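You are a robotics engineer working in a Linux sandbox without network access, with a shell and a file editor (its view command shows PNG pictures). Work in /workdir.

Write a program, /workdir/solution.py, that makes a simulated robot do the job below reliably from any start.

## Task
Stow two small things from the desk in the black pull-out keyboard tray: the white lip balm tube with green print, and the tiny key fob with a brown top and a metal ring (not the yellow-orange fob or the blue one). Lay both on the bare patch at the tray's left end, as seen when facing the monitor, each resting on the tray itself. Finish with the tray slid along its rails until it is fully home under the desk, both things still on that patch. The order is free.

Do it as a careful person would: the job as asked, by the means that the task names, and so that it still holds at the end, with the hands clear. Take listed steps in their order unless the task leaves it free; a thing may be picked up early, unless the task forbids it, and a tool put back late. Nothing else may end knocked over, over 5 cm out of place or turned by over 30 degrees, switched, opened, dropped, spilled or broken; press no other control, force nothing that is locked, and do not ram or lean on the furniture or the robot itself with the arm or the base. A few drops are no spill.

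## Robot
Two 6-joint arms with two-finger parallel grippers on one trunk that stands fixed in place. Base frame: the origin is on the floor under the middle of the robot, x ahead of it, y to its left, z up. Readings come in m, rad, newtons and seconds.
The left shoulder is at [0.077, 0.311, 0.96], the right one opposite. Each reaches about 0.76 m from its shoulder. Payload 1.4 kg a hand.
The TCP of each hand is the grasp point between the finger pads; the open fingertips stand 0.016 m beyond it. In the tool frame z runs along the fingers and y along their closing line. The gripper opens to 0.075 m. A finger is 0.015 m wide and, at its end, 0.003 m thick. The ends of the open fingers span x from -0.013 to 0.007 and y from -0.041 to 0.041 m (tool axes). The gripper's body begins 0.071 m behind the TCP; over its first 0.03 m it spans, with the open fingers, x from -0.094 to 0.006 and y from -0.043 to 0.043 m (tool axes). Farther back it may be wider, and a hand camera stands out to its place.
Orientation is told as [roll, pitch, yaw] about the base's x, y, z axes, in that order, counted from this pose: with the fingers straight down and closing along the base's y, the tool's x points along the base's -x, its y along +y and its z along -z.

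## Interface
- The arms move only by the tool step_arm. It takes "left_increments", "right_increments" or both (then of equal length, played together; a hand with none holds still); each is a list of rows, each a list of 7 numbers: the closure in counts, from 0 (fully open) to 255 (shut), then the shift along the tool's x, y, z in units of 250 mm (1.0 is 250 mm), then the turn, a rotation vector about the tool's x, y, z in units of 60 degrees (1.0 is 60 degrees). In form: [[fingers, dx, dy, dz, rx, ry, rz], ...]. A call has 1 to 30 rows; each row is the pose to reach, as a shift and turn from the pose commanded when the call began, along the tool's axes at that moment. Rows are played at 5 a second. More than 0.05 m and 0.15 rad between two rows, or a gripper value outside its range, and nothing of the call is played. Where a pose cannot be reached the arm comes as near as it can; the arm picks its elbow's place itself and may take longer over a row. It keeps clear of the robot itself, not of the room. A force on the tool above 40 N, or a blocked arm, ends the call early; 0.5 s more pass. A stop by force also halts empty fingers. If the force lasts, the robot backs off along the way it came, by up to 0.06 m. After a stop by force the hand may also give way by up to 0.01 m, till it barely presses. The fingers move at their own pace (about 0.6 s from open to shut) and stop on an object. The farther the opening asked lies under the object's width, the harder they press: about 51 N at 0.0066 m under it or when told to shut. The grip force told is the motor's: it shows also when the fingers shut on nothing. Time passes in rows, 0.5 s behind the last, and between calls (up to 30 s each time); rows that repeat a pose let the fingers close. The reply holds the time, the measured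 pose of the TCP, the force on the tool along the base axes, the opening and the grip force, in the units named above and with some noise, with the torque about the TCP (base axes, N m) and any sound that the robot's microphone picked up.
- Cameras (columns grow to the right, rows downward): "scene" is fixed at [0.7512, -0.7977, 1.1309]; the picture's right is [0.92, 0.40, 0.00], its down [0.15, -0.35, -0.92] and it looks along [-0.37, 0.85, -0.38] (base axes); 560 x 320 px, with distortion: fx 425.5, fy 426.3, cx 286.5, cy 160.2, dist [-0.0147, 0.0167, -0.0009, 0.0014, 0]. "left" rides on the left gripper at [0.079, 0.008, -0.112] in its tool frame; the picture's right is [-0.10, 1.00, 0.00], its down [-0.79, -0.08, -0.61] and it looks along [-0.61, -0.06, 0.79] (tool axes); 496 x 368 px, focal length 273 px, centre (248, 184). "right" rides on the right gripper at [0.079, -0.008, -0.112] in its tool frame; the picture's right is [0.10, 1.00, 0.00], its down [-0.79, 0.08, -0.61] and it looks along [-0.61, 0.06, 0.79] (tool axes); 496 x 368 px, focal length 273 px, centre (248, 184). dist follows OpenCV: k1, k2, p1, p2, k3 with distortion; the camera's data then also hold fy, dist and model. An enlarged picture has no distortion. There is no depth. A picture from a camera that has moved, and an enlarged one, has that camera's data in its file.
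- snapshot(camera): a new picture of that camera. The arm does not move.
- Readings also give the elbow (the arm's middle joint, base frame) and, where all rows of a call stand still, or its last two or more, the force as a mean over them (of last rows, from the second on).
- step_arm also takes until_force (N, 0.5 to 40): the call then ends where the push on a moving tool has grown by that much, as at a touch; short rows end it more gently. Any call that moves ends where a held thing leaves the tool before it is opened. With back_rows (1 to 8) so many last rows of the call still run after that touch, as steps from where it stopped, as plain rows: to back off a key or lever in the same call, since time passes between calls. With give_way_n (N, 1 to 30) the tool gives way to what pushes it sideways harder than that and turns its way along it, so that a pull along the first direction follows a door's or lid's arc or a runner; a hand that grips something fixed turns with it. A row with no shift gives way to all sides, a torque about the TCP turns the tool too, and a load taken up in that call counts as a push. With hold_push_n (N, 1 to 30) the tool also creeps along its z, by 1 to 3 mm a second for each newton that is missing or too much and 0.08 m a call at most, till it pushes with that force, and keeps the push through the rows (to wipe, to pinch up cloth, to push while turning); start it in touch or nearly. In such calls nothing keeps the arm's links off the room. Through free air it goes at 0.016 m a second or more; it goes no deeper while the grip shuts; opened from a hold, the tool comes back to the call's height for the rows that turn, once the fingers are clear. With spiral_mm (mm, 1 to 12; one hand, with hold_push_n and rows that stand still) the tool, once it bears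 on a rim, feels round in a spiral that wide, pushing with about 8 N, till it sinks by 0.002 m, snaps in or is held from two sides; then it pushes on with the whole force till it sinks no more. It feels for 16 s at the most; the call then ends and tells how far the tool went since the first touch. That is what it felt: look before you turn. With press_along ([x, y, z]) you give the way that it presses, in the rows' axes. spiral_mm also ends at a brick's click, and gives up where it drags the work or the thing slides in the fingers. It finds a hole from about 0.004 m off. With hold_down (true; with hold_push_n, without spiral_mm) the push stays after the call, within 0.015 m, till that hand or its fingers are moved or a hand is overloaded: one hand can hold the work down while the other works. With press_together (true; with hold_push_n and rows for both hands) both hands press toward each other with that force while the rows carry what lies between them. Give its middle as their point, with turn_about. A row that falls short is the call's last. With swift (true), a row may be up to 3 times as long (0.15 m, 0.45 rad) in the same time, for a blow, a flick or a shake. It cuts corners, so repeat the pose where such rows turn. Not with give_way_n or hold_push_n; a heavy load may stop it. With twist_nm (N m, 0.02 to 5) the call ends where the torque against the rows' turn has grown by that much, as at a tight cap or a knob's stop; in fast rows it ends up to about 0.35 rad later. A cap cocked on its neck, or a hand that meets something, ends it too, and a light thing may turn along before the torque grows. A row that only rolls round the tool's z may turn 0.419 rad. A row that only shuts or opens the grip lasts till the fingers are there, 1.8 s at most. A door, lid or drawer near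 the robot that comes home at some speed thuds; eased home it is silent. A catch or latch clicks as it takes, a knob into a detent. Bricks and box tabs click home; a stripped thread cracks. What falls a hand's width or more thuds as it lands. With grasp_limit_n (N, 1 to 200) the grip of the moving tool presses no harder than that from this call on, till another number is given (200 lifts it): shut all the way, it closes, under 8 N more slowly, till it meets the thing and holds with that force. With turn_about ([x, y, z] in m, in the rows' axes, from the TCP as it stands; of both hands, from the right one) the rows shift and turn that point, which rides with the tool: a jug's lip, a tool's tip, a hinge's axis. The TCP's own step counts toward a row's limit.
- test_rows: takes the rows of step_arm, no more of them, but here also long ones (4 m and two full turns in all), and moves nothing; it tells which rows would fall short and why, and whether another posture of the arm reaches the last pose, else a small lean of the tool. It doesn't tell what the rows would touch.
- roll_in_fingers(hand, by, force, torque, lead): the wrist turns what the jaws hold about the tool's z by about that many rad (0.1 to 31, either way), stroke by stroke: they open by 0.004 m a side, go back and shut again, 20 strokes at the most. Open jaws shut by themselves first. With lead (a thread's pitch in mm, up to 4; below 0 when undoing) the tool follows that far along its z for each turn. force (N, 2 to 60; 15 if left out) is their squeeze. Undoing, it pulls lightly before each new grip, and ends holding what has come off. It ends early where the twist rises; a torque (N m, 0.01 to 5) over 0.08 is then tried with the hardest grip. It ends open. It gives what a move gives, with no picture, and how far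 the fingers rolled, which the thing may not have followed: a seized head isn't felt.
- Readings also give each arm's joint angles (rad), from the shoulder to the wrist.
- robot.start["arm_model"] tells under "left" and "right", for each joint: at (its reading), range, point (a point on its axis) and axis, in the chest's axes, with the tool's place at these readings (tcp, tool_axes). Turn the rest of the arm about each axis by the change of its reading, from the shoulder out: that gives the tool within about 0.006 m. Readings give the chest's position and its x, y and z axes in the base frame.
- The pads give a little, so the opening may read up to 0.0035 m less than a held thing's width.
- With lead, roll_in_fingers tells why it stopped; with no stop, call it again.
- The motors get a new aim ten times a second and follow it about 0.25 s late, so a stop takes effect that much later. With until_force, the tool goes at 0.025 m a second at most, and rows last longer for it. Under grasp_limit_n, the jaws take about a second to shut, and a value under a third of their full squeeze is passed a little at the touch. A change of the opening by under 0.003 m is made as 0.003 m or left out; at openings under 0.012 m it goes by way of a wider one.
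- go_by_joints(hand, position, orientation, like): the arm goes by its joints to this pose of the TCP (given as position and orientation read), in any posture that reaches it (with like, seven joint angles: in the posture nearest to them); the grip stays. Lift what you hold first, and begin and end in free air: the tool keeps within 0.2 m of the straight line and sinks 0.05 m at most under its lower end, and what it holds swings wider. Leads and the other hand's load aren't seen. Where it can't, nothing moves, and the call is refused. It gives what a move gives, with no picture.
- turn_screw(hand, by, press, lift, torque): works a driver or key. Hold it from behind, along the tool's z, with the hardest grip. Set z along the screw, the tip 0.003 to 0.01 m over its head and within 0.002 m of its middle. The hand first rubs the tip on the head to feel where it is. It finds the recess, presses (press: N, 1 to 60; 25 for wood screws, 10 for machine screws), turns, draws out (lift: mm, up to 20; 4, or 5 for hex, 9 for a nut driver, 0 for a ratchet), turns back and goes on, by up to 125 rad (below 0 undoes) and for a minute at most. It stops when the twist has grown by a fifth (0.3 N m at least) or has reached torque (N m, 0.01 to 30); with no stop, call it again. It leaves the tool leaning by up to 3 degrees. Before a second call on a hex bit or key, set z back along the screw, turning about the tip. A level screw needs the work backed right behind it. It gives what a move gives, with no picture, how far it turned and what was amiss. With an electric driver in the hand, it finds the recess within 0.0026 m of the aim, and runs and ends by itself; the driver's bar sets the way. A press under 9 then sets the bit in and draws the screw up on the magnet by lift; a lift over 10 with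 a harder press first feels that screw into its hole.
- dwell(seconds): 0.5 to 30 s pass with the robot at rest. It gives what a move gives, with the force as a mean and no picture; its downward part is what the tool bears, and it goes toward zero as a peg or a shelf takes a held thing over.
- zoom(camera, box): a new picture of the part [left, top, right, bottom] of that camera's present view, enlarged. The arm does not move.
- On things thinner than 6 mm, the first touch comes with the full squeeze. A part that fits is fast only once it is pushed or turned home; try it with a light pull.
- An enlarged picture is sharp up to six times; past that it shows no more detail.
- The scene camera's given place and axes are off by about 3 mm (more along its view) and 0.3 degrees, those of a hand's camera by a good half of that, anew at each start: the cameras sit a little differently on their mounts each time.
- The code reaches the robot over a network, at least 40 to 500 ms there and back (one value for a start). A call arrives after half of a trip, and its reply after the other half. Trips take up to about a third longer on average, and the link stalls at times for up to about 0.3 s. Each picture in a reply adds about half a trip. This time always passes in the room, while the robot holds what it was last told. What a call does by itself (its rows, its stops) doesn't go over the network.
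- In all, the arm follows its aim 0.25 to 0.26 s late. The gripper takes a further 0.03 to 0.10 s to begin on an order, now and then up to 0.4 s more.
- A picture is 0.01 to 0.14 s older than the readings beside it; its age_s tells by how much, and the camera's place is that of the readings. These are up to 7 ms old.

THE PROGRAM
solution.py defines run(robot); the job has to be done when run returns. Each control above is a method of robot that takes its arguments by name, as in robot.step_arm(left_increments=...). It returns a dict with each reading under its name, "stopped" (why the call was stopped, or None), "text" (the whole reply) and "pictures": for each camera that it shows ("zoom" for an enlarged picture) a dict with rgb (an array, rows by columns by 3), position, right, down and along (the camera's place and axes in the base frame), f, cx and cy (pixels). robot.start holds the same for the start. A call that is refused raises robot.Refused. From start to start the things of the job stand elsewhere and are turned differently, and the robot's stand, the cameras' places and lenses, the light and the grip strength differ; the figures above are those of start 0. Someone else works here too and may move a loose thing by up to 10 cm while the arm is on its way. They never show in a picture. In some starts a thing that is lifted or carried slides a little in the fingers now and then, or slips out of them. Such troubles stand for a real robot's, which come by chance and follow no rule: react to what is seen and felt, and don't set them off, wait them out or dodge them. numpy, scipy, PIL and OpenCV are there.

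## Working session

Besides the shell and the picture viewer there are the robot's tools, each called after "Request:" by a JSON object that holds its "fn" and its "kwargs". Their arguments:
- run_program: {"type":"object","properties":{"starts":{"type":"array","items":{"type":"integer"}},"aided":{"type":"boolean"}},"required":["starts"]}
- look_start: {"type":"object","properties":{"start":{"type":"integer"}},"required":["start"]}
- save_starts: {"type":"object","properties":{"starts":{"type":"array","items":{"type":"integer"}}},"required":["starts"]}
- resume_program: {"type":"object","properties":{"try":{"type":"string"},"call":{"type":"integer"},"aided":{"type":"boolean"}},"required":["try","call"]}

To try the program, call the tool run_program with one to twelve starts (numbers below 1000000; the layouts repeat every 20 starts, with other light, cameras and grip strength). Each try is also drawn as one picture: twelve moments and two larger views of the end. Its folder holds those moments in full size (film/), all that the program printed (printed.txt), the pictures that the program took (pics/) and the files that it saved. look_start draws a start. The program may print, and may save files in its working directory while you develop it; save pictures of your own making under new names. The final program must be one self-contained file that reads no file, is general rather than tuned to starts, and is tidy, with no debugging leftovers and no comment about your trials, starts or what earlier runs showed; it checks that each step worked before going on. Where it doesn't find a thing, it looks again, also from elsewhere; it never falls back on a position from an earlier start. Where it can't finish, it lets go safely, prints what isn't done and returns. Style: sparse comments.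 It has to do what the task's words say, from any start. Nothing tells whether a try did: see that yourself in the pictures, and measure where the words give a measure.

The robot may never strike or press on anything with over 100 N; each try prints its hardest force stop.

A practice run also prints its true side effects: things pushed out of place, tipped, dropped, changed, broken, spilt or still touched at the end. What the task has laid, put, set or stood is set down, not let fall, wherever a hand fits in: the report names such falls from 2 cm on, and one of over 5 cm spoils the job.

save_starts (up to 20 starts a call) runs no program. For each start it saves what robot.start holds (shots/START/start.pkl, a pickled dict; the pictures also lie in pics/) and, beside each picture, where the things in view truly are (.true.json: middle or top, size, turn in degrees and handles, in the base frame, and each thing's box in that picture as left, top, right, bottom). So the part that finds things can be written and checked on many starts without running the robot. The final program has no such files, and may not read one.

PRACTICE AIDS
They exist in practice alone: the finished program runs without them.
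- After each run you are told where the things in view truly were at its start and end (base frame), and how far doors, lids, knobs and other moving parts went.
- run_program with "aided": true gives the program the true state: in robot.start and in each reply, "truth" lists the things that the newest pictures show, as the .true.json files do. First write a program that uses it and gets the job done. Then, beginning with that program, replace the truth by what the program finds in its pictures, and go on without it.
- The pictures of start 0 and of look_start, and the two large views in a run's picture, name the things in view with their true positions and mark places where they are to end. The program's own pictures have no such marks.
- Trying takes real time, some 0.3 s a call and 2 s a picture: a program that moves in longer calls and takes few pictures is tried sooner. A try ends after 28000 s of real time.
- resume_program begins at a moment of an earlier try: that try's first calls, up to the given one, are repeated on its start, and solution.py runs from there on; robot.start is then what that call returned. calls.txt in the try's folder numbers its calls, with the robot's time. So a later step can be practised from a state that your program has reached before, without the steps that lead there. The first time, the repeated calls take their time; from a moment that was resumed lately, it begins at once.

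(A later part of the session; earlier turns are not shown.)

Request:
{"fn": "run_program", "kwargs": {"starts": [8,13,36,15,18,31,11,12], "aided": true}}

```text
start 8: the program ran to its end; ended at 282 s after 193 calls; force stops 0; side effects: none; picture: runs/012_start8/film.png
truly, at the start (base frame, m): lip balm middle [0.396, 0.099, 0.715], turned -45.0 degrees; keyboard tray top [0.416, -0.119, 0.568], turned -45.0 degrees; brown key fob middle [0.331, 0.13, 0.712], turned 155.0 degrees; keyboard tray middle [0.643, -0.284, 0.558], slid to 0.24 (shut 0.0, open 0.24); brown key fob's button middle [0.316, 0.126, 0.72], slid to -0.0 (shut 0.0, open 0.004); lip balm cap middle [0.378, 0.079, 0.715], turned -45.0 degrees; left ctrl key middle [0.426, -0.217, 0.593], slid to -0.0 (shut 0.0, open 0.004); caps lock key middle [0.456, -0.194, 0.595], slid to -0.0 (shut 0.0, open 0.004); left shift key middle [0.446, -0.211, 0.594], slid to -0.0 (shut 0.0, open 0.004); Tab key middle [0.468, -0.179, 0.597], slid to -0.0 (shut 0.0, open 0.004); tick key middle [0.478, -0.162, 0.598], slid to -0.0 (shut 0.0, open 0.004); left clamp knob middle [0.442, 0.021, 0.637], turned to 0.0 degrees (shut 0.0, open 90.0); system key middle [0.443, -0.234, 0.593], slid to -0.0 (shut 0.0, open 0.004); 1 key middle [0.492, -0.176, 0.598], slid to -0.0 (shut 0.0, open 0.004); escape key middle [0.496, -0.145, 0.6], slid to -0.0 (shut 0.0, open 0.004); A key middle [0.475, -0.212, 0.595], slid to -0.0 (shut 0.0, open 0.004)
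truly, at the end (base frame, m): lip balm middle [0.54, 0.056, 0.576], turned -52.0 degrees; brown key fob middle [0.567, 0.006, 0.573], turned 43.0 degrees; keyboard tray middle [0.813, -0.114, 0.558], slid to -0.0 (shut 0.0, open 0.24); left Alt key middle [0.629, -0.081, 0.593], slid to -0.0 (shut 0.0, open 0.004); system key middle [0.612, -0.064, 0.593], slid to -0.0 (shut 0.0, open 0.004); left ctrl key middle [0.596, -0.048, 0.593], slid to -0.0 (shut 0.0, open 0.004); space key middle [0.679, -0.132, 0.593], slid to -0.0 (shut 0.0, open 0.004); X key middle [0.651, -0.076, 0.594], slid to -0.0 (shut 0.0, open 0.004); Z key middle [0.638, -0.063, 0.594], slid to -0.0 (shut 0.0, open 0.004); C key middle [0.664, -0.09, 0.594], slid to -0.0 (shut 0.0, open 0.004); V key middle [0.678, -0.103, 0.594], slid to -0.0 (shut 0.0, open 0.004); left shift key middle [0.616, -0.041, 0.594], slid to -0.0 (shut 0.0, open 0.004); right Alt key middle [0.729, -0.183, 0.593], slid to -0.0 (shut 0.0, open 0.004); S key middle [0.658, -0.056, 0.595], slid to -0.0 (shut 0.0, open 0.004); D key middle [0.671, -0.07, 0.595], slid to -0.0 (shut 0.0, open 0.004); A key middle [0.644, -0.043, 0.595], slid to -0.0 (shut 0.0, open 0.004)
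truly, parts that move: keyboard tray slides from 0 (shut) to 240 (open) mm: 240 at the start, -0 to 240 on the way, -0 at the end; brown key fob's button slides from 0 (shut) to 4 (open) mm: -0 at the start, -0 to -0 on the way, -0 at the end; left ctrl key slides from 0 (shut) to 4 (open) mm: -0 at the start, -0 to -0 on the way, -0 at the end; caps lock key slides from 0 (shut) to 4 (open) mm: -0 at the start, -0 to -0 on the way, -0 at the end; left shift key slides from 0 (shut) to 4 (open) mm: -0 at the start, -0 to -0 on the way, -0 at the end; Tab key slides from 0 (shut) to 4 (open) mm: -0 at the start, -0 to -0 on the way, -0 at the end; tick key slides from 0 (shut) to 4 (open) mm: -0 at the start, -0 to -0 on the way, -0 at the end; left clamp knob turns from 0 (shut) to 90 (open) degrees: 0 at the start, 0 to 0 on the way, 0 at the end
[1 t4.0] withdraw_right() -> None
[97 t134.3] spot(lip balm, view) -> None |fob [ 0.0092 -0.0378  0.581 ] yaw -29 tilt 3 |balm [-0.0397 -0.0236  0.576 ] yaw 84 tilt 90
   !! 188 ['heard: thud']
Done: the key fob and the lip balm lie on the patch, and the tray is home.
true origin in final frame [-0.005   0.0117  0.568 ]

start 13: the program ran to its end; ended at 311 s after 198 calls; force stops 0; side effects: none; picture: runs/012_start13/film.png
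truly, at the start (base frame, m): lip balm middle [0.432, 0.134, 0.715], turned -45.0 degrees; keyboard tray top [0.451, -0.083, 0.568], turned -45.0 degrees; brown key fob middle [0.513, 0.259, 0.712], turned -134.0 degrees; keyboard tray middle [0.678, -0.249, 0.558], slid to 0.24 (shut 0.0, open 0.24); microphone boom swivel middle [0.479, 0.477, 0.977], turned to -0.0 degrees (shut 0.0, open 60.0); microphone boom middle [0.506, 0.492, 1.003], turned to -0.0 degrees (shut 0.0, open 35.0); microphone stand middle [0.501, 0.492, 0.834], turned -45.0 degrees; lip balm cap middle [0.413, 0.115, 0.715], turned -45.0 degrees; left clamp knob middle [0.477, 0.056, 0.637], turned to 0.0 degrees (shut 0.0, open 90.0); left ctrl key middle [0.462, -0.182, 0.593], slid to -0.0 (shut 0.0, open 0.004); left shift key middle [0.482, -0.175, 0.594], slid to -0.0 (shut 0.0, open 0.004); caps lock key middle [0.492, -0.158, 0.595], slid to -0.0 (shut 0.0, open 0.004); Tab key middle [0.504, -0.143, 0.597], slid to -0.0 (shut 0.0, open 0.004); system key middle [0.478, -0.199, 0.593], slid to -0.0 (shut 0.0, open 0.004); tick key middle [0.514, -0.126, 0.598], slid to -0.0 (shut 0.0, open 0.004); A key middle [0.51, -0.177, 0.595], slid to -0.0 (shut 0.0, open 0.004)
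truly, at the end (base frame, m): lip balm middle [0.578, 0.102, 0.576], turned -44.0 degrees; keyboard tray top [0.621, 0.087, 0.568], turned -45.0 degrees; brown key fob middle [0.606, 0.07, 0.573], turned -136.0 degrees; keyboard tray middle [0.848, -0.079, 0.558], slid to -0.0 (shut 0.0, open 0.24); left ctrl key middle [0.631, -0.012, 0.593], slid to -0.0 (shut 0.0, open 0.004); system key middle [0.648, -0.029, 0.593], slid to -0.0 (shut 0.0, open 0.004); left clamp knob middle [0.477, 0.056, 0.637], turned to 0.0 degrees (shut 0.0, open 90.0); left Alt key middle [0.664, -0.046, 0.593], slid to -0.0 (shut 0.0, open 0.004); left shift key middle [0.651, -0.006, 0.594], slid to -0.0 (shut 0.0, open 0.004); Z key middle [0.673, -0.028, 0.594], slid to -0.0 (shut 0.0, open 0.004); X key middle [0.686, -0.041, 0.594], slid to -0.0 (shut 0.0, open 0.004); space key middle [0.714, -0.097, 0.593], slid to -0.0 (shut 0.0, open 0.004); C key middle [0.7, -0.055, 0.594], slid to -0.0 (shut 0.0, open 0.004); brown key fob's button middle [0.605, 0.054, 0.581], slid to -0.0 (shut 0.0, open 0.004); lip balm cap middle [0.56, 0.083, 0.576], turned -44.0 degrees; caps lock key middle [0.661, 0.011, 0.595], slid to -0.0 (shut 0.0, open 0.004)
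truly, parts that move: keyboard tray slides from 0 (shut) to 240 (open) mm: 240 at the start, -0 to 240 on the way, -0 at the end; microphone boom swivel turns from 0 (shut) to 60 (open) degrees: -0 at the start, -0 to -0 on the way, -0 at the end; microphone boom turns from 0 (shut) to 35 (open) degrees: -0 at the start, -0 to -0 on the way, -0 at the end; left clamp knob turns from 0 (shut) to 90 (open) degrees: 0 at the start, 0 to 0 on the way, 0 at the end; left ctrl key slides from 0 (shut) to 4 (open) mm: -0 at the start, -0 to -0 on the way, -0 at the end; left shift key slides from 0 (shut) to 4 (open) mm: -0 at the start, -0 to -0 on the way, -0 at the end; caps lock key slides from 0 (shut) to 4 (open) mm: -0 at the start, -0 to -0 on the way, -0 at the end; Tab key slides from 0 (shut) to 4 (open) mm: -0 at the start, -0 to -0 on the way, -0 at the end
t(key fob, False) -> None |fob [-0.167   0.2546  0.72  ] yaw -179 tilt 3 |balm [-0.1471  0.1139  0.715 ] yaw 90 tilt 90
[9 t22.6] spot(key fob, False) -> None |fob [-0.167   0.2546  0.72  ] yaw -179 tilt 3 |balm [-0.1471  0.1139  0.715 ] yaw 90 tilt 90
[9 t22.6] spot(key fob, False) -> None |fob [-0.167   0.2546  0.72  ] yaw -179 tilt 3 |balm [-0.1471  0.1139  0.715 ] yaw 90 tilt 90
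[9 t22.6] spot(key fob, False) -> None |fob [-0.167   0.2546  0.72  ] yaw -179 tilt 3 |balm [-0.1471  0.1139  0.715 ] yaw 90 tilt 90
[9 t22.6] spot(key fob, False) -> None |fob [-0.167   0.2546  0.72  ] yaw -179 tilt 3 |balm [-0.1471  0.1139  0.715 ] yaw 90 tilt 90
[9 t22.6] spot(key fob, False) -> None |fob [-0.167   0.2546  0.72  ] yaw -179 tilt 3 |balm [-0.1471  0.1139  0.715 ] yaw 90 tilt 90
[9 t22.6] spot(key fob, False) -> None |fob [-0.167   0.2546  0.72  ] yaw -179 tilt 3 |balm [-0.1471  0.1139  0.715 ] yaw 90 tilt 90
[9 t22.6] spot(key fob, False) -> None |fob [-0.167   0.2546  0.72  ] yaw -179 tilt 3 |balm [-0.1471  0.1139  0.715 ] yaw 90 tilt 90
[56 t85.4] spot(key fob, view) -> None |fob [-0.167   0.2546  0.72  ] yaw -179 tilt 3 |balm [-0.022  -0.0451  0.576 ] yaw 90 tilt 90
[58 t87.8] spot(key fob, view) -> None |fob [-0.167   0.2546  0.72  ] yaw -179 tilt 3 |balm [-0.022  -0.0451  0.576 ] yaw 90 tilt 90
[175 t264.2] push(<function Job.plan_push.<locals>.<lambda> at 0x7f9b13f27ce0>, 0.5645412886923389) -> False
Done: the key fob and the lip balm lie on the patch, and the tray is home.
true origin in final frame [ 0.0192 -0.0199  0.568 ]

start 36: the program ran to its end; ended at 668 s after 514 calls; force stops 1, the hardest at 40 N; side effects: none; picture: runs/012_start36/film.png
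truly, at the start (base frame, m): lip balm middle [0.467, 0.17, 0.715], turned -45.0 degrees; keyboard tray top [0.487, -0.048, 0.568], turned -45.0 degrees; brown key fob middle [0.411, 0.405, 0.712], turned -153.0 degrees; keyboard tray middle [0.714, -0.213, 0.558], slid to 0.24 (shut 0.0, open 0.24); lip balm cap middle [0.448, 0.15, 0.715], turned -45.0 degrees; brown key fob's button middle [0.405, 0.391, 0.72], slid to -0.0 (shut 0.0, open 0.004); microphone boom swivel middle [0.514, 0.512, 0.977], turned to -0.0 degrees (shut 0.0, open 60.0); microphone boom middle [0.541, 0.528, 1.003], turned to -0.0 degrees (shut 0.0, open 35.0); left clamp knob middle [0.513, 0.091, 0.637], turned to 0.0 degrees (shut 0.0, open 90.0); white remote control middle [0.659, 0.232, 0.715], turned 72.0 degrees; microphone stand middle [0.536, 0.527, 0.834], turned -45.0 degrees; left ctrl key middle [0.497, -0.146, 0.593], slid to -0.0 (shut 0.0, open 0.004); left shift key middle [0.517, -0.14, 0.594], slid to -0.0 (shut 0.0, open 0.004); caps lock key middle [0.527, -0.123, 0.595], slid to -0.0 (shut 0.0, open 0.004); system key middle [0.514, -0.163, 0.593], slid to -0.0 (shut 0.0, open 0.004); Tab key middle [0.539, -0.108, 0.597], slid to -0.0 (shut 0.0, open 0.004)
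truly, at the end (base frame, m): lip balm middle [0.612, 0.113, 0.576], turned -49.0 degrees; brown key fob middle [0.639, 0.065, 0.573], turned 43.0 degrees; keyboard tray middle [0.883, -0.043, 0.558], slid to 0.0 (shut 0.0, open 0.24); left clamp knob middle [0.513, 0.091, 0.637], turned to 0.0 degrees (shut 0.0, open 90.0); lip balm cap middle [0.592, 0.095, 0.576], turned -49.0 degrees; left ctrl key middle [0.666, 0.023, 0.593], slid to -0.0 (shut 0.0, open 0.004); system key middle [0.683, 0.006, 0.593], slid to -0.0 (shut 0.0, open 0.004); brown key fob's button middle [0.64, 0.08, 0.581], slid to -0.0 (shut 0.0, open 0.004); left Alt key middle [0.7, -0.011, 0.593], slid to -0.0 (shut 0.0, open 0.004); left shift key middle [0.686, 0.03, 0.594], slid to -0.0 (shut 0.0, open 0.004); Z key middle [0.708, 0.008, 0.594], slid to -0.0 (shut 0.0, open 0.004); caps lock key middle [0.696, 0.046, 0.595], slid to -0.0 (shut 0.0, open 0.004); X key middle [0.721, -0.006, 0.594], slid to -0.0 (shut 0.0, open 0.004); A key middle [0.715, 0.028, 0.595], slid to -0.0 (shut 0.0, open 0.004); C key middle [0.735, -0.019, 0.594], slid to -0.0 (shut 0.0, open 0.004); S key middle [0.728, 0.014, 0.595], slid to -0.0 (shut 0.0, open 0.004)
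truly, parts that move: keyboard tray slides from 0 (shut) to 240 (open) mm: 240 at the start, -0 to 240 on the way, 0 at the end; brown key fob's button slides from 0 (shut) to 4 (open) mm: -0 at the start, -0 to -0 on the way, -0 at the end; microphone boom swivel turns from 0 (shut) to 60 (open) degrees: -0 at the start, -0 to -0 on the way, -0 at the end; microphone boom turns from 0 (shut) to 35 (open) degrees: -0 at the start, -0 to -0 on the way, -0 at the end; left clamp knob turns from 0 (shut) to 90 (open) degrees: 0 at the start, 0 to 0 on the way, 0 at the end; left ctrl key slides from 0 (shut) to 4 (open) mm: -0 at the start, -0 to -0 on the way, -0 at the end; left shift key slides from 0 (shut) to 4 (open) mm: -0 at the start, -0 to -0 on the way, -0 at the end; caps lock key slides from 0 (shut) to 4 (open) mm: -0 at the start, -0 to -0 on the way, -0 at the end
t(key fob, False) -> None |fob [-0.0034 -0.0125  0.581 ] yaw -2 tilt 3 |balm [-0.0464 -0.0167  0.576 ] yaw 86 tilt 90
[435 t538.9] spot(key fob, False) -> None |fob [-0.0034 -0.0125  0.581 ] yaw -2 tilt 3 |balm [-0.0464 -0.0167  0.576 ] yaw 86 tilt 90
[435 t538.9] spot(key fob, False) -> None |fob [-0.0034 -0.0125  0.581 ] yaw -2 tilt 3 |balm [-0.0464 -0.0167  0.576 ] yaw 86 tilt 90
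[435 t538.9] spot(key fob, False) -> None |fob [-0.0034 -0.0125  0.581 ] yaw -2 tilt 3 |balm [-0.0464 -0.0167  0.576 ] yaw 86 tilt 90
[435 t538.9] spot(key fob, False) -> None |fob [-0.0034 -0.0125  0.581 ] yaw -2 tilt 3 |balm [-0.0464 -0.0167  0.576 ] yaw 86 tilt 90
[435 t538.9] spot(key fob, False) -> None |fob [-0.0034 -0.0125  0.581 ] yaw -2 tilt 3 |balm [-0.0464 -0.0167  0.576 ] yaw 86 tilt 90
[435 t538.9] spot(key fob, False) -> None |fob [-0.0034 -0.0125  0.581 ] yaw -2 tilt 3 |balm [-0.0464 -0.0167  0.576 ] yaw 86 tilt 90
[435 t538.9] spot(key fob, False) -> None |fob [-0.0034 -0.0125  0.581 ] yaw -2 tilt 3 |balm [-0.0464 -0.0167  0.576 ] yaw 86 tilt 90
[437 t540.2] spot(key fob, view) -> None |fob [-0.0034 -0.0125  0.581 ] yaw -2 tilt 3 |balm [-0.0464 -0.0167  0.576 ] yaw 86 tilt 90
[466 t576.5] undisturbed() -> False |fob [-0.0034 -0.0125  0.581 ] yaw -2 tilt 3 |balm [-0.0464 -0.0167  0.576 ] yaw 86 tilt 90
[494 t631.5] push(<function Job.plan_push.<locals>.<lambda> at 0x7f083718bec0>, 0.5624697841371623) -> False
Done: the key fob and the lip balm lie on the patch, and the tray is home.
true origin in final frame [-0.0213  0.0277  0.568 ]

start 15: the program ran to its end; ended at 274 s after 150 calls; force stops 0; side effects: none; picture: runs/012_start15/film.png
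truly, at the start (base frame, m): lip balm middle [0.432, 0.134, 0.715], turned -45.0 degrees; keyboard tray top [0.451, -0.083, 0.568], turned -45.0 degrees; brown key fob middle [0.462, 0.283, 0.712], turned -168.0 degrees; keyboard tray middle [0.678, -0.249, 0.558], slid to 0.24 (shut 0.0, open 0.24); lip balm cap middle [0.413, 0.115, 0.715], turned -45.0 degrees; brown key fob's button middle [0.453, 0.271, 0.72], slid to -0.0 (shut 0.0, open 0.004); microphone boom swivel middle [0.479, 0.477, 0.977], turned to -0.0 degrees (shut 0.0, open 60.0); microphone boom wing knob middle [0.459, 0.497, 0.979], turned to 0.0 degrees (shut 0.0, open 90.0); white remote's on button middle [0.573, 0.213, 0.723], slid to -0.0 (shut 0.0, open 0.001); white remote's cooler button middle [0.588, 0.199, 0.723], slid to -0.0 (shut 0.0, open 0.001); white remote's warmer button middle [0.593, 0.215, 0.723], slid to -0.0 (shut 0.0, open 0.001); microphone boom middle [0.506, 0.492, 1.003], turned to -0.0 degrees (shut 0.0, open 35.0); left ctrl key middle [0.461, -0.182, 0.593], slid to -0.0 (shut 0.0, open 0.004); left shift key middle [0.482, -0.175, 0.594], slid to -0.0 (shut 0.0, open 0.004); caps lock key middle [0.492, -0.158, 0.595], slid to -0.0 (shut 0.0, open 0.004); Tab key middle [0.504, -0.143, 0.597], slid to -0.0 (shut 0.0, open 0.004)
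truly, at the end (base frame, m): lip balm middle [0.58, 0.083, 0.576], turned -51.0 degrees; keyboard tray top [0.621, 0.086, 0.568], turned -45.0 degrees; brown key fob middle [0.6, 0.036, 0.573], turned 51.0 degrees; keyboard tray middle [0.848, -0.079, 0.558], slid to 0.0 (shut 0.0, open 0.24); left ctrl key middle [0.631, -0.012, 0.593], slid to -0.0 (shut 0.0, open 0.004); system key middle [0.648, -0.029, 0.593], slid to -0.0 (shut 0.0, open 0.004); left Alt key middle [0.664, -0.046, 0.593], slid to -0.0 (shut 0.0, open 0.004); left clamp knob middle [0.477, 0.056, 0.637], turned to 0.0 degrees (shut 0.0, open 90.0); left shift key middle [0.651, -0.006, 0.594], slid to -0.0 (shut 0.0, open 0.004); lip balm cap middle [0.56, 0.065, 0.576], turned -51.0 degrees; Z key middle [0.673, -0.028, 0.594], slid to -0.0 (shut 0.0, open 0.004); X key middle [0.686, -0.041, 0.594], slid to -0.0 (shut 0.0, open 0.004); brown key fob's button middle [0.6, 0.052, 0.581], slid to -0.0 (shut 0.0, open 0.004); space key middle [0.715, -0.097, 0.593], slid to -0.0 (shut 0.0, open 0.004); C key middle [0.7, -0.055, 0.594], slid to -0.0 (shut 0.0, open 0.004); caps lock key middle [0.661, 0.011, 0.595], slid to -0.0 (shut 0.0, open 0.004)
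truly, parts that move: keyboard tray slides from 0 (shut) to 240 (open) mm: 240 at the start, -0 to 240 on the way, 0 at the end; brown key fob's button slides from 0 (shut) to 4 (open) mm: -0 at the start, -0 to -0 on the way, -0 at the end; microphone boom swivel turns from 0 (shut) to 60 (open) degrees: -0 at the start, -0 to -0 on the way, -0 at the end; microphone boom wing knob turns from 0 (shut) to 90 (open) degrees: 0 at the start, 0 to 0 on the way, 0 at the end; white remote's on button slides from 0 (shut) to 1 (open) mm: -0 at the start, -0 to -0 on the way, -0 at the end; white remote's cooler button slides from 0 (shut) to 1 (open) mm: -0 at the start, -0 to -0 on the way, -0 at the end; white remote's warmer button slides from 0 (shut) to 1 (open) mm: -0 at the start, -0 to -0 on the way, -0 at the end; microphone boom turns from 0 (shut) to 35 (open) degrees: -0 at the start, -0 to -0 on the way, -0 at the end
lse) -> None |fob [-0.2507  0.2571  0.72  ] yaw 147 tilt 3 |balm [-0.1692  0.1381  0.715 ] yaw 90 tilt 90
[6 t17.0] spot(key fob, False) -> None |fob [-0.2507  0.2571  0.72  ] yaw 147 tilt 3 |balm [-0.1692  0.1381  0.715 ] yaw 90 tilt 90
[6 t17.0] spot(key fob, False) -> None |fob [-0.2507  0.2571  0.72  ] yaw 147 tilt 3 |balm [-0.1692  0.1381  0.715 ] yaw 90 tilt 90
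[6 t17.0] spot(key fob, False) -> None |fob [-0.2507  0.2571  0.72  ] yaw 147 tilt 3 |balm [-0.1692  0.1381  0.715 ] yaw 90 tilt 90
[6 t17.0] spot(key fob, False) -> None |fob [-0.2507  0.2571  0.72  ] yaw 147 tilt 3 |balm [-0.1692  0.1381  0.715 ] yaw 90 tilt 90
[6 t17.0] spot(key fob, False) -> None |fob [-0.2507  0.2571  0.72  ] yaw 147 tilt 3 |balm [-0.1692  0.1381  0.715 ] yaw 90 tilt 90
[6 t17.0] spot(key fob, False) -> None |fob [-0.2507  0.2571  0.72  ] yaw 147 tilt 3 |balm [-0.1692  0.1381  0.715 ] yaw 90 tilt 90
[6 t17.0] spot(key fob, False) -> None |fob [-0.2507  0.2571  0.72  ] yaw 147 tilt 3 |balm [-0.1692  0.1381  0.715 ] yaw 90 tilt 90
[6 t17.0] spot(key fob, False) -> None |fob [-0.2507  0.2571  0.72  ] yaw 147 tilt 3 |balm [-0.1692  0.1381  0.715 ] yaw 90 tilt 90
[6 t17.0] spot(key fob, False) -> None |fob [-0.2507  0.2571  0.72  ] yaw 147 tilt 3 |balm [-0.1692  0.1381  0.715 ] yaw 90 tilt 90
[50 t83.1] spot(key fob, view) -> None |fob [-0.2507  0.2571  0.72  ] yaw 147 tilt 3 |balm [-0.0297 -0.0342  0.576 ] yaw 85 tilt 90
Done: the key fob and the lip balm lie on the patch, and the tray is home.
true origin in final frame [-0.0029  0.0043  0.568 ]

start 18: the program ran to its end; ended at 249 s after 165 calls; force stops 0; side effects: none; picture: runs/012_start18/film.png
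truly, at the start (base frame, m): lip balm middle [0.432, 0.134, 0.715], turned -45.0 degrees; keyboard tray top [0.451, -0.083, 0.568], turned -45.0 degrees; brown key fob middle [0.339, 0.251, 0.712], turned 44.0 degrees; keyboard tray middle [0.678, -0.249, 0.558], slid to 0.24 (shut 0.0, open 0.24); lip balm cap middle [0.413, 0.115, 0.715], turned -45.0 degrees; brown key fob's button middle [0.34, 0.266, 0.72], slid to -0.0 (shut 0.0, open 0.004); white remote's on button middle [0.573, 0.213, 0.723], slid to -0.0 (shut 0.0, open 0.001); white remote's cooler button middle [0.588, 0.199, 0.723], slid to -0.0 (shut 0.0, open 0.001); white remote's warmer button middle [0.593, 0.215, 0.723], slid to -0.0 (shut 0.0, open 0.001); white remote's mode button middle [0.608, 0.202, 0.723], slid to -0.0 (shut 0.0, open 0.001); left clamp knob middle [0.477, 0.056, 0.637], turned to 0.0 degrees (shut 0.0, open 90.0); white remote control middle [0.624, 0.196, 0.715], turned 72.0 degrees; left ctrl key middle [0.461, -0.182, 0.593], slid to -0.0 (shut 0.0, open 0.004); left shift key middle [0.482, -0.175, 0.594], slid to -0.0 (shut 0.0, open 0.004); system key middle [0.478, -0.199, 0.593], slid to -0.0 (shut 0.0, open 0.004); caps lock key middle [0.492, -0.158, 0.595], slid to -0.0 (shut 0.0, open 0.004)
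truly, at the end (base frame, m): lip balm middle [0.577, 0.086, 0.576], turned -47.0 degrees; brown key fob middle [0.603, 0.041, 0.573], turned 45.0 degrees; keyboard tray middle [0.848, -0.079, 0.558], slid to 0.0 (shut 0.0, open 0.24); left ctrl key middle [0.631, -0.012, 0.593], slid to -0.0 (shut 0.0, open 0.004); system key middle [0.648, -0.029, 0.593], slid to -0.0 (shut 0.0, open 0.004); left Alt key middle [0.664, -0.046, 0.593], slid to -0.0 (shut 0.0, open 0.004); left clamp knob middle [0.477, 0.056, 0.637], turned to 0.0 degrees (shut 0.0, open 90.0); left shift key middle [0.651, -0.006, 0.594], slid to -0.0 (shut 0.0, open 0.004); Z key middle [0.673, -0.028, 0.594], slid to -0.0 (shut 0.0, open 0.004); space key middle [0.715, -0.097, 0.593], slid to -0.0 (shut 0.0, open 0.004); X key middle [0.686, -0.041, 0.594], slid to -0.0 (shut 0.0, open 0.004); C key middle [0.7, -0.055, 0.594], slid to -0.0 (shut 0.0, open 0.004); lip balm cap middle [0.558, 0.068, 0.576], turned -47.0 degrees; V key middle [0.713, -0.068, 0.594], slid to -0.0 (shut 0.0, open 0.004); caps lock key middle [0.661, 0.011, 0.595], slid to -0.0 (shut 0.0, open 0.004); A key middle [0.68, -0.008, 0.595], slid to -0.0 (shut 0.0, open 0.004)
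truly, parts that move: keyboard tray slides from 0 (shut) to 240 (open) mm: 240 at the start, -0 to 240 on the way, 0 at the end; brown key fob's button slides from 0 (shut) to 4 (open) mm: -0 at the start, -0 to -0 on the way, -0 at the end; white remote's on button slides from 0 (shut) to 1 (open) mm: -0 at the start, -0 to -0 on the way, -0 at the end; white remote's cooler button slides from 0 (shut) to 1 (open) mm: -0 at the start, -0 to -0 on the way, -0 at the end; white remote's warmer button slides from 0 (shut) to 1 (open) mm: -0 at the start, -0 to -0 on the way, -0 at the end; white remote's mode button slides from 0 (shut) to 1 (open) mm: -0 at the start, -0 to -0 on the way, -0 at the end; left clamp knob turns from 0 (shut) to 90 (open) degrees: 0 at the start, 0 to 0 on the way, 0 at the end; left ctrl key slides from 0 (shut) to 4 (open) mm: -0 at the start, -0 to -0 on the way, -0 at the end
[1 t4.0] withdraw_right() -> None
[142 t204.5] push(<function Job.plan_push.<locals>.<lambda> at 0x7f512ec137e0>, 0.5674053245399255) -> False
Done: the key fob and the lip balm lie on the patch, and the tray is home.
true origin in final frame [0.0014 0.003  0.568 ]

start 31: the program ran to its end; ended at 310 s after 201 calls; force stops 0; side effects: none; picture: runs/012_start31/film.png
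truly, at the start (base frame, m): lip balm middle [0.432, 0.205, 0.715], turned -45.0 degrees; keyboard tray top [0.451, -0.013, 0.568], turned -45.0 degrees; brown key fob middle [0.414, 0.402, 0.712], turned -111.0 degrees; keyboard tray middle [0.678, -0.178, 0.558], slid to 0.24 (shut 0.0, open 0.24); lip balm cap middle [0.413, 0.186, 0.715], turned -45.0 degrees; brown key fob's button middle [0.419, 0.387, 0.72], slid to -0.0 (shut 0.0, open 0.004); microphone boom swivel middle [0.479, 0.547, 0.977], turned to -0.0 degrees (shut 0.0, open 60.0); microphone boom wing knob middle [0.459, 0.568, 0.979], turned to 0.0 degrees (shut 0.0, open 90.0); microphone boom middle [0.506, 0.563, 1.003], turned to -0.0 degrees (shut 0.0, open 35.0); left clamp knob middle [0.477, 0.127, 0.637], turned to 0.0 degrees (shut 0.0, open 90.0); white remote control middle [0.624, 0.267, 0.715], turned 72.0 degrees; microphone stand middle [0.501, 0.562, 0.834], turned -45.0 degrees; left speaker grille middle [0.697, 0.429, 0.849], turned -44.0 degrees; left ctrl key middle [0.461, -0.111, 0.593], slid to -0.0 (shut 0.0, open 0.004)
truly, at the end (base frame, m): lip balm middle [0.577, 0.153, 0.576], turned -49.0 degrees; keyboard tray top [0.621, 0.157, 0.568], turned -45.0 degrees; brown key fob middle [0.643, 0.13, 0.573], turned 179.0 degrees; keyboard tray middle [0.848, -0.008, 0.558], slid to 0.0 (shut 0.0, open 0.24); left ctrl key middle [0.631, 0.058, 0.593], slid to -0.0 (shut 0.0, open 0.004); system key middle [0.648, 0.041, 0.593], slid to -0.0 (shut 0.0, open 0.004); left Alt key middle [0.664, 0.025, 0.593], slid to -0.0 (shut 0.0, open 0.004); left clamp knob middle [0.477, 0.127, 0.637], turned to 0.0 degrees (shut 0.0, open 90.0); left shift key middle [0.651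, 0.065, 0.594], slid to -0.0 (shut 0.0, open 0.004); lip balm cap middle [0.558, 0.135, 0.576], turned -49.0 degrees; Z key middle [0.673, 0.043, 0.594], slid to -0.0 (shut 0.0, open 0.004); X key middle [0.686, 0.029, 0.594], slid to -0.0 (shut 0.0, open 0.004); space key middle [0.714, -0.026, 0.593], slid to -0.0 (shut 0.0, open 0.004); C key middle [0.699, 0.016, 0.594], slid to -0.0 (shut 0.0, open 0.004); V key middle [0.713, 0.002, 0.594], slid to -0.0 (shut 0.0, open 0.004); caps lock key middle [0.661, 0.082, 0.595], slid to -0.0 (shut 0.0, open 0.004)
truly, parts that move: keyboard tray slides from 0 (shut) to 240 (open) mm: 240 at the start, -0 to 240 on the way, 0 at the end; brown key fob's button slides from 0 (shut) to 4 (open) mm: -0 at the start, -0 to -0 on the way, -0 at the end; microphone boom swivel turns from 0 (shut) to 60 (open) degrees: -0 at the start, -0 to -0 on the way, -0 at the end; microphone boom wing knob turns from 0 (shut) to 90 (open) degrees: 0 at the start, 0 to 0 on the way, 0 at the end; microphone boom turns from 0 (shut) to 35 (open) degrees: -0 at the start, -0 to -0 on the way, -0 at the end; left clamp knob turns from 0 (shut) to 90 (open) degrees: 0 at the start, 0 to 0 on the way, 0 at the end; left ctrl key slides from 0 (shut) to 4 (open) mm: -0 at the start, -0 to -0 on the way, -0 at the end; left shift key slides from 0 (shut) to 4 (open) mm: -0 at the start, -0 to -0 on the way, -0 at the end
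) -> None |fob [ 0.0299 -0.0089  0.581 ] yaw 134 tilt 3 |balm [-0.0306 -0.0304  0.576 ] yaw 87 tilt 90
[122 t174.8] spot(key fob, False) -> None |fob [ 0.0299 -0.0089  0.581 ] yaw 134 tilt 3 |balm [-0.0306 -0.0304  0.576 ] yaw 87 tilt 90
[122 t174.8] spot(key fob, False) -> None |fob [ 0.0299 -0.0089  0.581 ] yaw 134 tilt 3 |balm [-0.0306 -0.0304  0.576 ] yaw 87 tilt 90
[122 t174.8] spot(key fob, False) -> None |fob [ 0.0299 -0.0089  0.581 ] yaw 134 tilt 3 |balm [-0.0306 -0.0304  0.576 ] yaw 87 tilt 90
[122 t174.8] spot(key fob, False) -> None |fob [ 0.0299 -0.0089  0.581 ] yaw 134 tilt 3 |balm [-0.0306 -0.0304  0.576 ] yaw 87 tilt 90
[122 t174.8] spot(key fob, False) -> None |fob [ 0.0299 -0.0089  0.581 ] yaw 134 tilt 3 |balm [-0.0306 -0.0304  0.576 ] yaw 87 tilt 90
[122 t174.8] spot(key fob, False) -> None |fob [ 0.0299 -0.0089  0.581 ] yaw 134 tilt 3 |balm [-0.0306 -0.0304  0.576 ] yaw 87 tilt 90
[122 t174.8] spot(key fob, False) -> None |fob [ 0.0299 -0.0089  0.581 ] yaw 134 tilt 3 |balm [-0.0306 -0.0304  0.576 ] yaw 87 tilt 90
[122 t174.8] spot(key fob, False) -> None |fob [ 0.0299 -0.0089  0.581 ] yaw 134 tilt 3 |balm [-0.0306 -0.0304  0.576 ] yaw 87 tilt 90
[124 t175.9] spot(key fob, view) -> None |fob [ 0.0299 -0.0089  0.581 ] yaw 134 tilt 3 |balm [-0.0306 -0.0304  0.576 ] yaw 87 tilt 90
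[179 t268.7] push(<function Job.plan_push.<locals>.<lambda> at 0x7fd201fb72e0>, 0.5708196298792998) -> False
Done: the key fob and the lip balm lie on the patch, and the tray is home.
true origin in final frame [-0.0025  0.0097  0.568 ]

start 11: the program ran to its end; ended at 281 s after 161 calls; force stops 0; side effects: none; picture: runs/012_start11/film.png
truly, at the start (base frame, m): lip balm middle [0.432, 0.205, 0.715], turned -45.0 degrees; keyboard tray top [0.451, -0.012, 0.568], turned -45.0 degrees; brown key fob middle [0.414, 0.402, 0.712], turned -111.0 degrees; keyboard tray middle [0.678, -0.178, 0.558], slid to 0.24 (shut 0.0, open 0.24); lip balm cap middle [0.413, 0.186, 0.715], turned -45.0 degrees; brown key fob's button middle [0.419, 0.387, 0.72], slid to -0.0 (shut 0.0, open 0.004); white remote's on button middle [0.573, 0.284, 0.723], slid to -0.0 (shut 0.0, open 0.001); white remote's cooler button middle [0.588, 0.27, 0.723], slid to -0.0 (shut 0.0, open 0.001); white remote's warmer button middle [0.593, 0.286, 0.723], slid to -0.0 (shut 0.0, open 0.001); left clamp knob middle [0.477, 0.127, 0.637], turned to 0.0 degrees (shut 0.0, open 90.0); microphone boom swivel middle [0.479, 0.548, 0.977], turned to -0.0 degrees (shut 0.0, open 60.0); microphone boom wing knob middle [0.458, 0.568, 0.979], turned to 0.0 degrees (shut 0.0, open 90.0); white remote control middle [0.624, 0.267, 0.715], turned 72.0 degrees; microphone boom middle [0.506, 0.563, 1.003], turned to -0.0 degrees (shut 0.0, open 35.0); microphone stand middle [0.501, 0.562, 0.834], turned -45.0 degrees; left speaker grille middle [0.697, 0.43, 0.849], turned -44.0 degrees
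truly, at the end (base frame, m): lip balm middle [0.581, 0.148, 0.576], turned -49.0 degrees; keyboard tray top [0.621, 0.157, 0.568], turned -45.0 degrees; brown key fob middle [0.611, 0.11, 0.573], turned -161.0 degrees; keyboard tray middle [0.848, -0.008, 0.558], slid to 0.0 (shut 0.0, open 0.24); left clamp knob middle [0.477, 0.127, 0.637], turned to 0.0 degrees (shut 0.0, open 90.0); left ctrl key middle [0.631, 0.059, 0.593], slid to -0.0 (shut 0.0, open 0.004); system key middle [0.648, 0.042, 0.593], slid to -0.0 (shut 0.0, open 0.004); brown key fob's button middle [0.603, 0.096, 0.581], slid to -0.0 (shut 0.0, open 0.004); lip balm cap middle [0.561, 0.13, 0.576], turned -49.0 degrees; left Alt key middle [0.664, 0.025, 0.593], slid to -0.0 (shut 0.0, open 0.004); left shift key middle [0.651, 0.065, 0.594], slid to -0.0 (shut 0.0, open 0.004); Z key middle [0.673, 0.043, 0.594], slid to -0.0 (shut 0.0, open 0.004); X key middle [0.686, 0.03, 0.594], slid to -0.0 (shut 0.0, open 0.004); C key middle [0.7, 0.016, 0.594], slid to -0.0 (shut 0.0, open 0.004); space key middle [0.715, -0.026, 0.593], slid to -0.0 (shut 0.0, open 0.004); caps lock key middle [0.661, 0.082, 0.595], slid to -0.0 (shut 0.0, open 0.004)
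truly, parts that move: keyboard tray slides from 0 (shut) to 240 (open) mm: 240 at the start, -0 to 240 on the way, 0 at the end; brown key fob's button slides from 0 (shut) to 4 (open) mm: -0 at the start, -0 to -0 on the way, -0 at the end; white remote's on button slides from 0 (shut) to 1 (open) mm: -0 at the start, -0 to -0 on the way, -0 at the end; white remote's cooler button slides from 0 (shut) to 1 (open) mm: -0 at the start, -0 to -0 on the way, -0 at the end; white remote's warmer button slides from 0 (shut) to 1 (open) mm: -0 at the start, -0 to -0 on the way, -0 at the end; left clamp knob turns from 0 (shut) to 90 (open) degrees: 0 at the start, 0 to 0 on the way, 0 at the end; microphone boom swivel turns from 0 (shut) to 60 (open) degrees: -0 at the start, -0 to -0 on the way, -0 at the end; microphone boom wing knob turns from 0 (shut) to 90 (open) degrees: 0 at the start, 0 to 0 on the way, 0 at the end
[1 t4.9] withdraw_right() -> None
Done: the key fob and the lip balm lie on the patch, and the tray is home.
true origin in final frame [-0.0024  0.0101  0.568 ]

start 12: the program ran to its end; ended at 252 s after 166 calls; force stops 0; side effects: none; picture: runs/012_start12/film.png
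truly, at the start (base frame, m): lip balm middle [0.361, 0.134, 0.715], turned -45.0 degrees; keyboard tray top [0.381, -0.083, 0.568], turned -45.0 degrees; brown key fob middle [0.367, 0.346, 0.712], turned -133.0 degrees; keyboard tray middle [0.608, -0.249, 0.558], slid to 0.24 (shut 0.0, open 0.24); lip balm cap middle [0.342, 0.115, 0.715], turned -45.0 degrees; microphone boom swivel middle [0.408, 0.477, 0.977], turned to -0.0 degrees (shut 0.0, open 60.0); brown key fob's button middle [0.367, 0.33, 0.72], slid to -0.0 (shut 0.0, open 0.004); white remote's on button middle [0.503, 0.213, 0.723], slid to -0.0 (shut 0.0, open 0.001); microphone boom middle [0.436, 0.492, 1.003], turned to -0.0 degrees (shut 0.0, open 35.0); white remote's cooler button middle [0.517, 0.199, 0.723], slid to -0.0 (shut 0.0, open 0.001); white remote's warmer button middle [0.523, 0.215, 0.723], slid to -0.0 (shut 0.0, open 0.001); left ctrl key middle [0.391, -0.182, 0.593], slid to -0.0 (shut 0.0, open 0.004); caps lock key middle [0.421, -0.158, 0.595], slid to -0.0 (shut 0.0, open 0.004); left shift key middle [0.411, -0.175, 0.594], slid to -0.0 (shut 0.0, open 0.004); Tab key middle [0.433, -0.143, 0.597], slid to -0.0 (shut 0.0, open 0.004); left clamp knob middle [0.407, 0.056, 0.637], turned to 0.0 degrees (shut 0.0, open 90.0)
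truly, at the end (base frame, m): lip balm middle [0.505, 0.086, 0.576], turned 135.0 degrees; keyboard tray top [0.55, 0.086, 0.568], turned -45.0 degrees; brown key fob middle [0.521, 0.044, 0.573], turned -34.0 degrees; keyboard tray middle [0.777, -0.079, 0.558], slid to 0.0 (shut 0.0, open 0.24); space key middle [0.644, -0.097, 0.593], slid to -0.0 (shut 0.0, open 0.004); left Alt key middle [0.594, -0.046, 0.593], slid to -0.0 (shut 0.0, open 0.004); right Alt key middle [0.694, -0.147, 0.593], slid to -0.0 (shut 0.0, open 0.004); system key middle [0.577, -0.029, 0.593], slid to -0.0 (shut 0.0, open 0.004); B key middle [0.656, -0.082, 0.594], slid to -0.0 (shut 0.0, open 0.004); V key middle [0.642, -0.068, 0.594], slid to -0.0 (shut 0.0, open 0.004); N key middle [0.669, -0.095, 0.594], slid to -0.0 (shut 0.0, open 0.004); C key middle [0.629, -0.055, 0.594], slid to -0.0 (shut 0.0, open 0.004); Fn key middle [0.711, -0.164, 0.593], slid to -0.0 (shut 0.0, open 0.004); M key middle [0.682, -0.109, 0.594], slid to -0.0 (shut 0.0, open 0.004); X key middle [0.615, -0.041, 0.594], slid to -0.0 (shut 0.0, open 0.004); comma key middle [0.696, -0.122, 0.594], slid to -0.0 (shut 0.0, open 0.004)
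truly, parts that move: keyboard tray slides from 0 (shut) to 240 (open) mm: 240 at the start, -0 to 240 on the way, 0 at the end; microphone boom swivel turns from 0 (shut) to 60 (open) degrees: -0 at the start, -0 to -0 on the way, -0 at the end; brown key fob's button slides from 0 (shut) to 4 (open) mm: -0 at the start, -0 to -0 on the way, -0 at the end; white remote's on button slides from 0 (shut) to 1 (open) mm: -0 at the start, -0 to -0 on the way, -0 at the end; microphone boom turns from 0 (shut) to 35 (open) degrees: -0 at the start, -0 to -0 on the way, -0 at the end; white remote's cooler button slides from 0 (shut) to 1 (open) mm: -0 at the start, -0 to -0 on the way, -0 at the end; white remote's warmer button slides from 0 (shut) to 1 (open) mm: -0 at the start, -0 to -0 on the way, -0 at the end; left ctrl key slides from 0 (shut) to 4 (open) mm: -0 at the start, -0 to -0 on the way, -0 at the end
ob, False) -> None |fob [-0.3046  0.2884  0.72  ] yaw -178 tilt 3 |balm [-0.1683  0.1403  0.715 ] yaw 91 tilt 90
[10 t21.0] spot(key fob, False) -> None |fob [-0.3046  0.2884  0.72  ] yaw -178 tilt 3 |balm [-0.1683  0.1403  0.715 ] yaw 91 tilt 90
[10 t21.0] spot(key fob, False) -> None |fob [-0.3046  0.2884  0.72  ] yaw -178 tilt 3 |balm [-0.1683  0.1403  0.715 ] yaw 91 tilt 90
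[10 t21.0] spot(key fob, False) -> None |fob [-0.3046  0.2884  0.72  ] yaw -178 tilt 3 |balm [-0.1683  0.1403  0.715 ] yaw 91 tilt 90
[10 t21.0] spot(key fob, False) -> None |fob [-0.3046  0.2884  0.72  ] yaw -178 tilt 3 |balm [-0.1683  0.1403  0.715 ] yaw 91 tilt 90
[10 t21.0] spot(key fob, False) -> None |fob [-0.3046  0.2884  0.72  ] yaw -178 tilt 3 |balm [-0.1683  0.1403  0.715 ] yaw 91 tilt 90
[10 t21.0] spot(key fob, False) -> None |fob [-0.3046  0.2884  0.72  ] yaw -178 tilt 3 |balm [-0.1683  0.1403  0.715 ] yaw 91 tilt 90
[10 t21.0] spot(key fob, False) -> None |fob [-0.3046  0.2884  0.72  ] yaw -178 tilt 3 |balm [-0.1683  0.1403  0.715 ] yaw 91 tilt 90
[56 t73.2] spot(key fob, view) -> None |fob [-0.3046  0.2884  0.72  ] yaw -178 tilt 3 |balm [-0.0319 -0.0302  0.576 ] yaw 89 tilt 90
[58 t75.2] spot(key fob, view) -> None |fob [-0.316   0.2995  0.712 ] yaw -178 tilt 3 |balm [-0.0319 -0.0302  0.576 ] yaw 89 tilt 90
[147 t215.9] push(<function Job.plan_push.<locals>.<lambda> at 0x7f78ea683b00>, 0.5740207423116359) -> False
Done: the key fob and the lip balm lie on the patch, and the tray is home.
true origin in final frame [0.001  0.0102 0.568 ]
```

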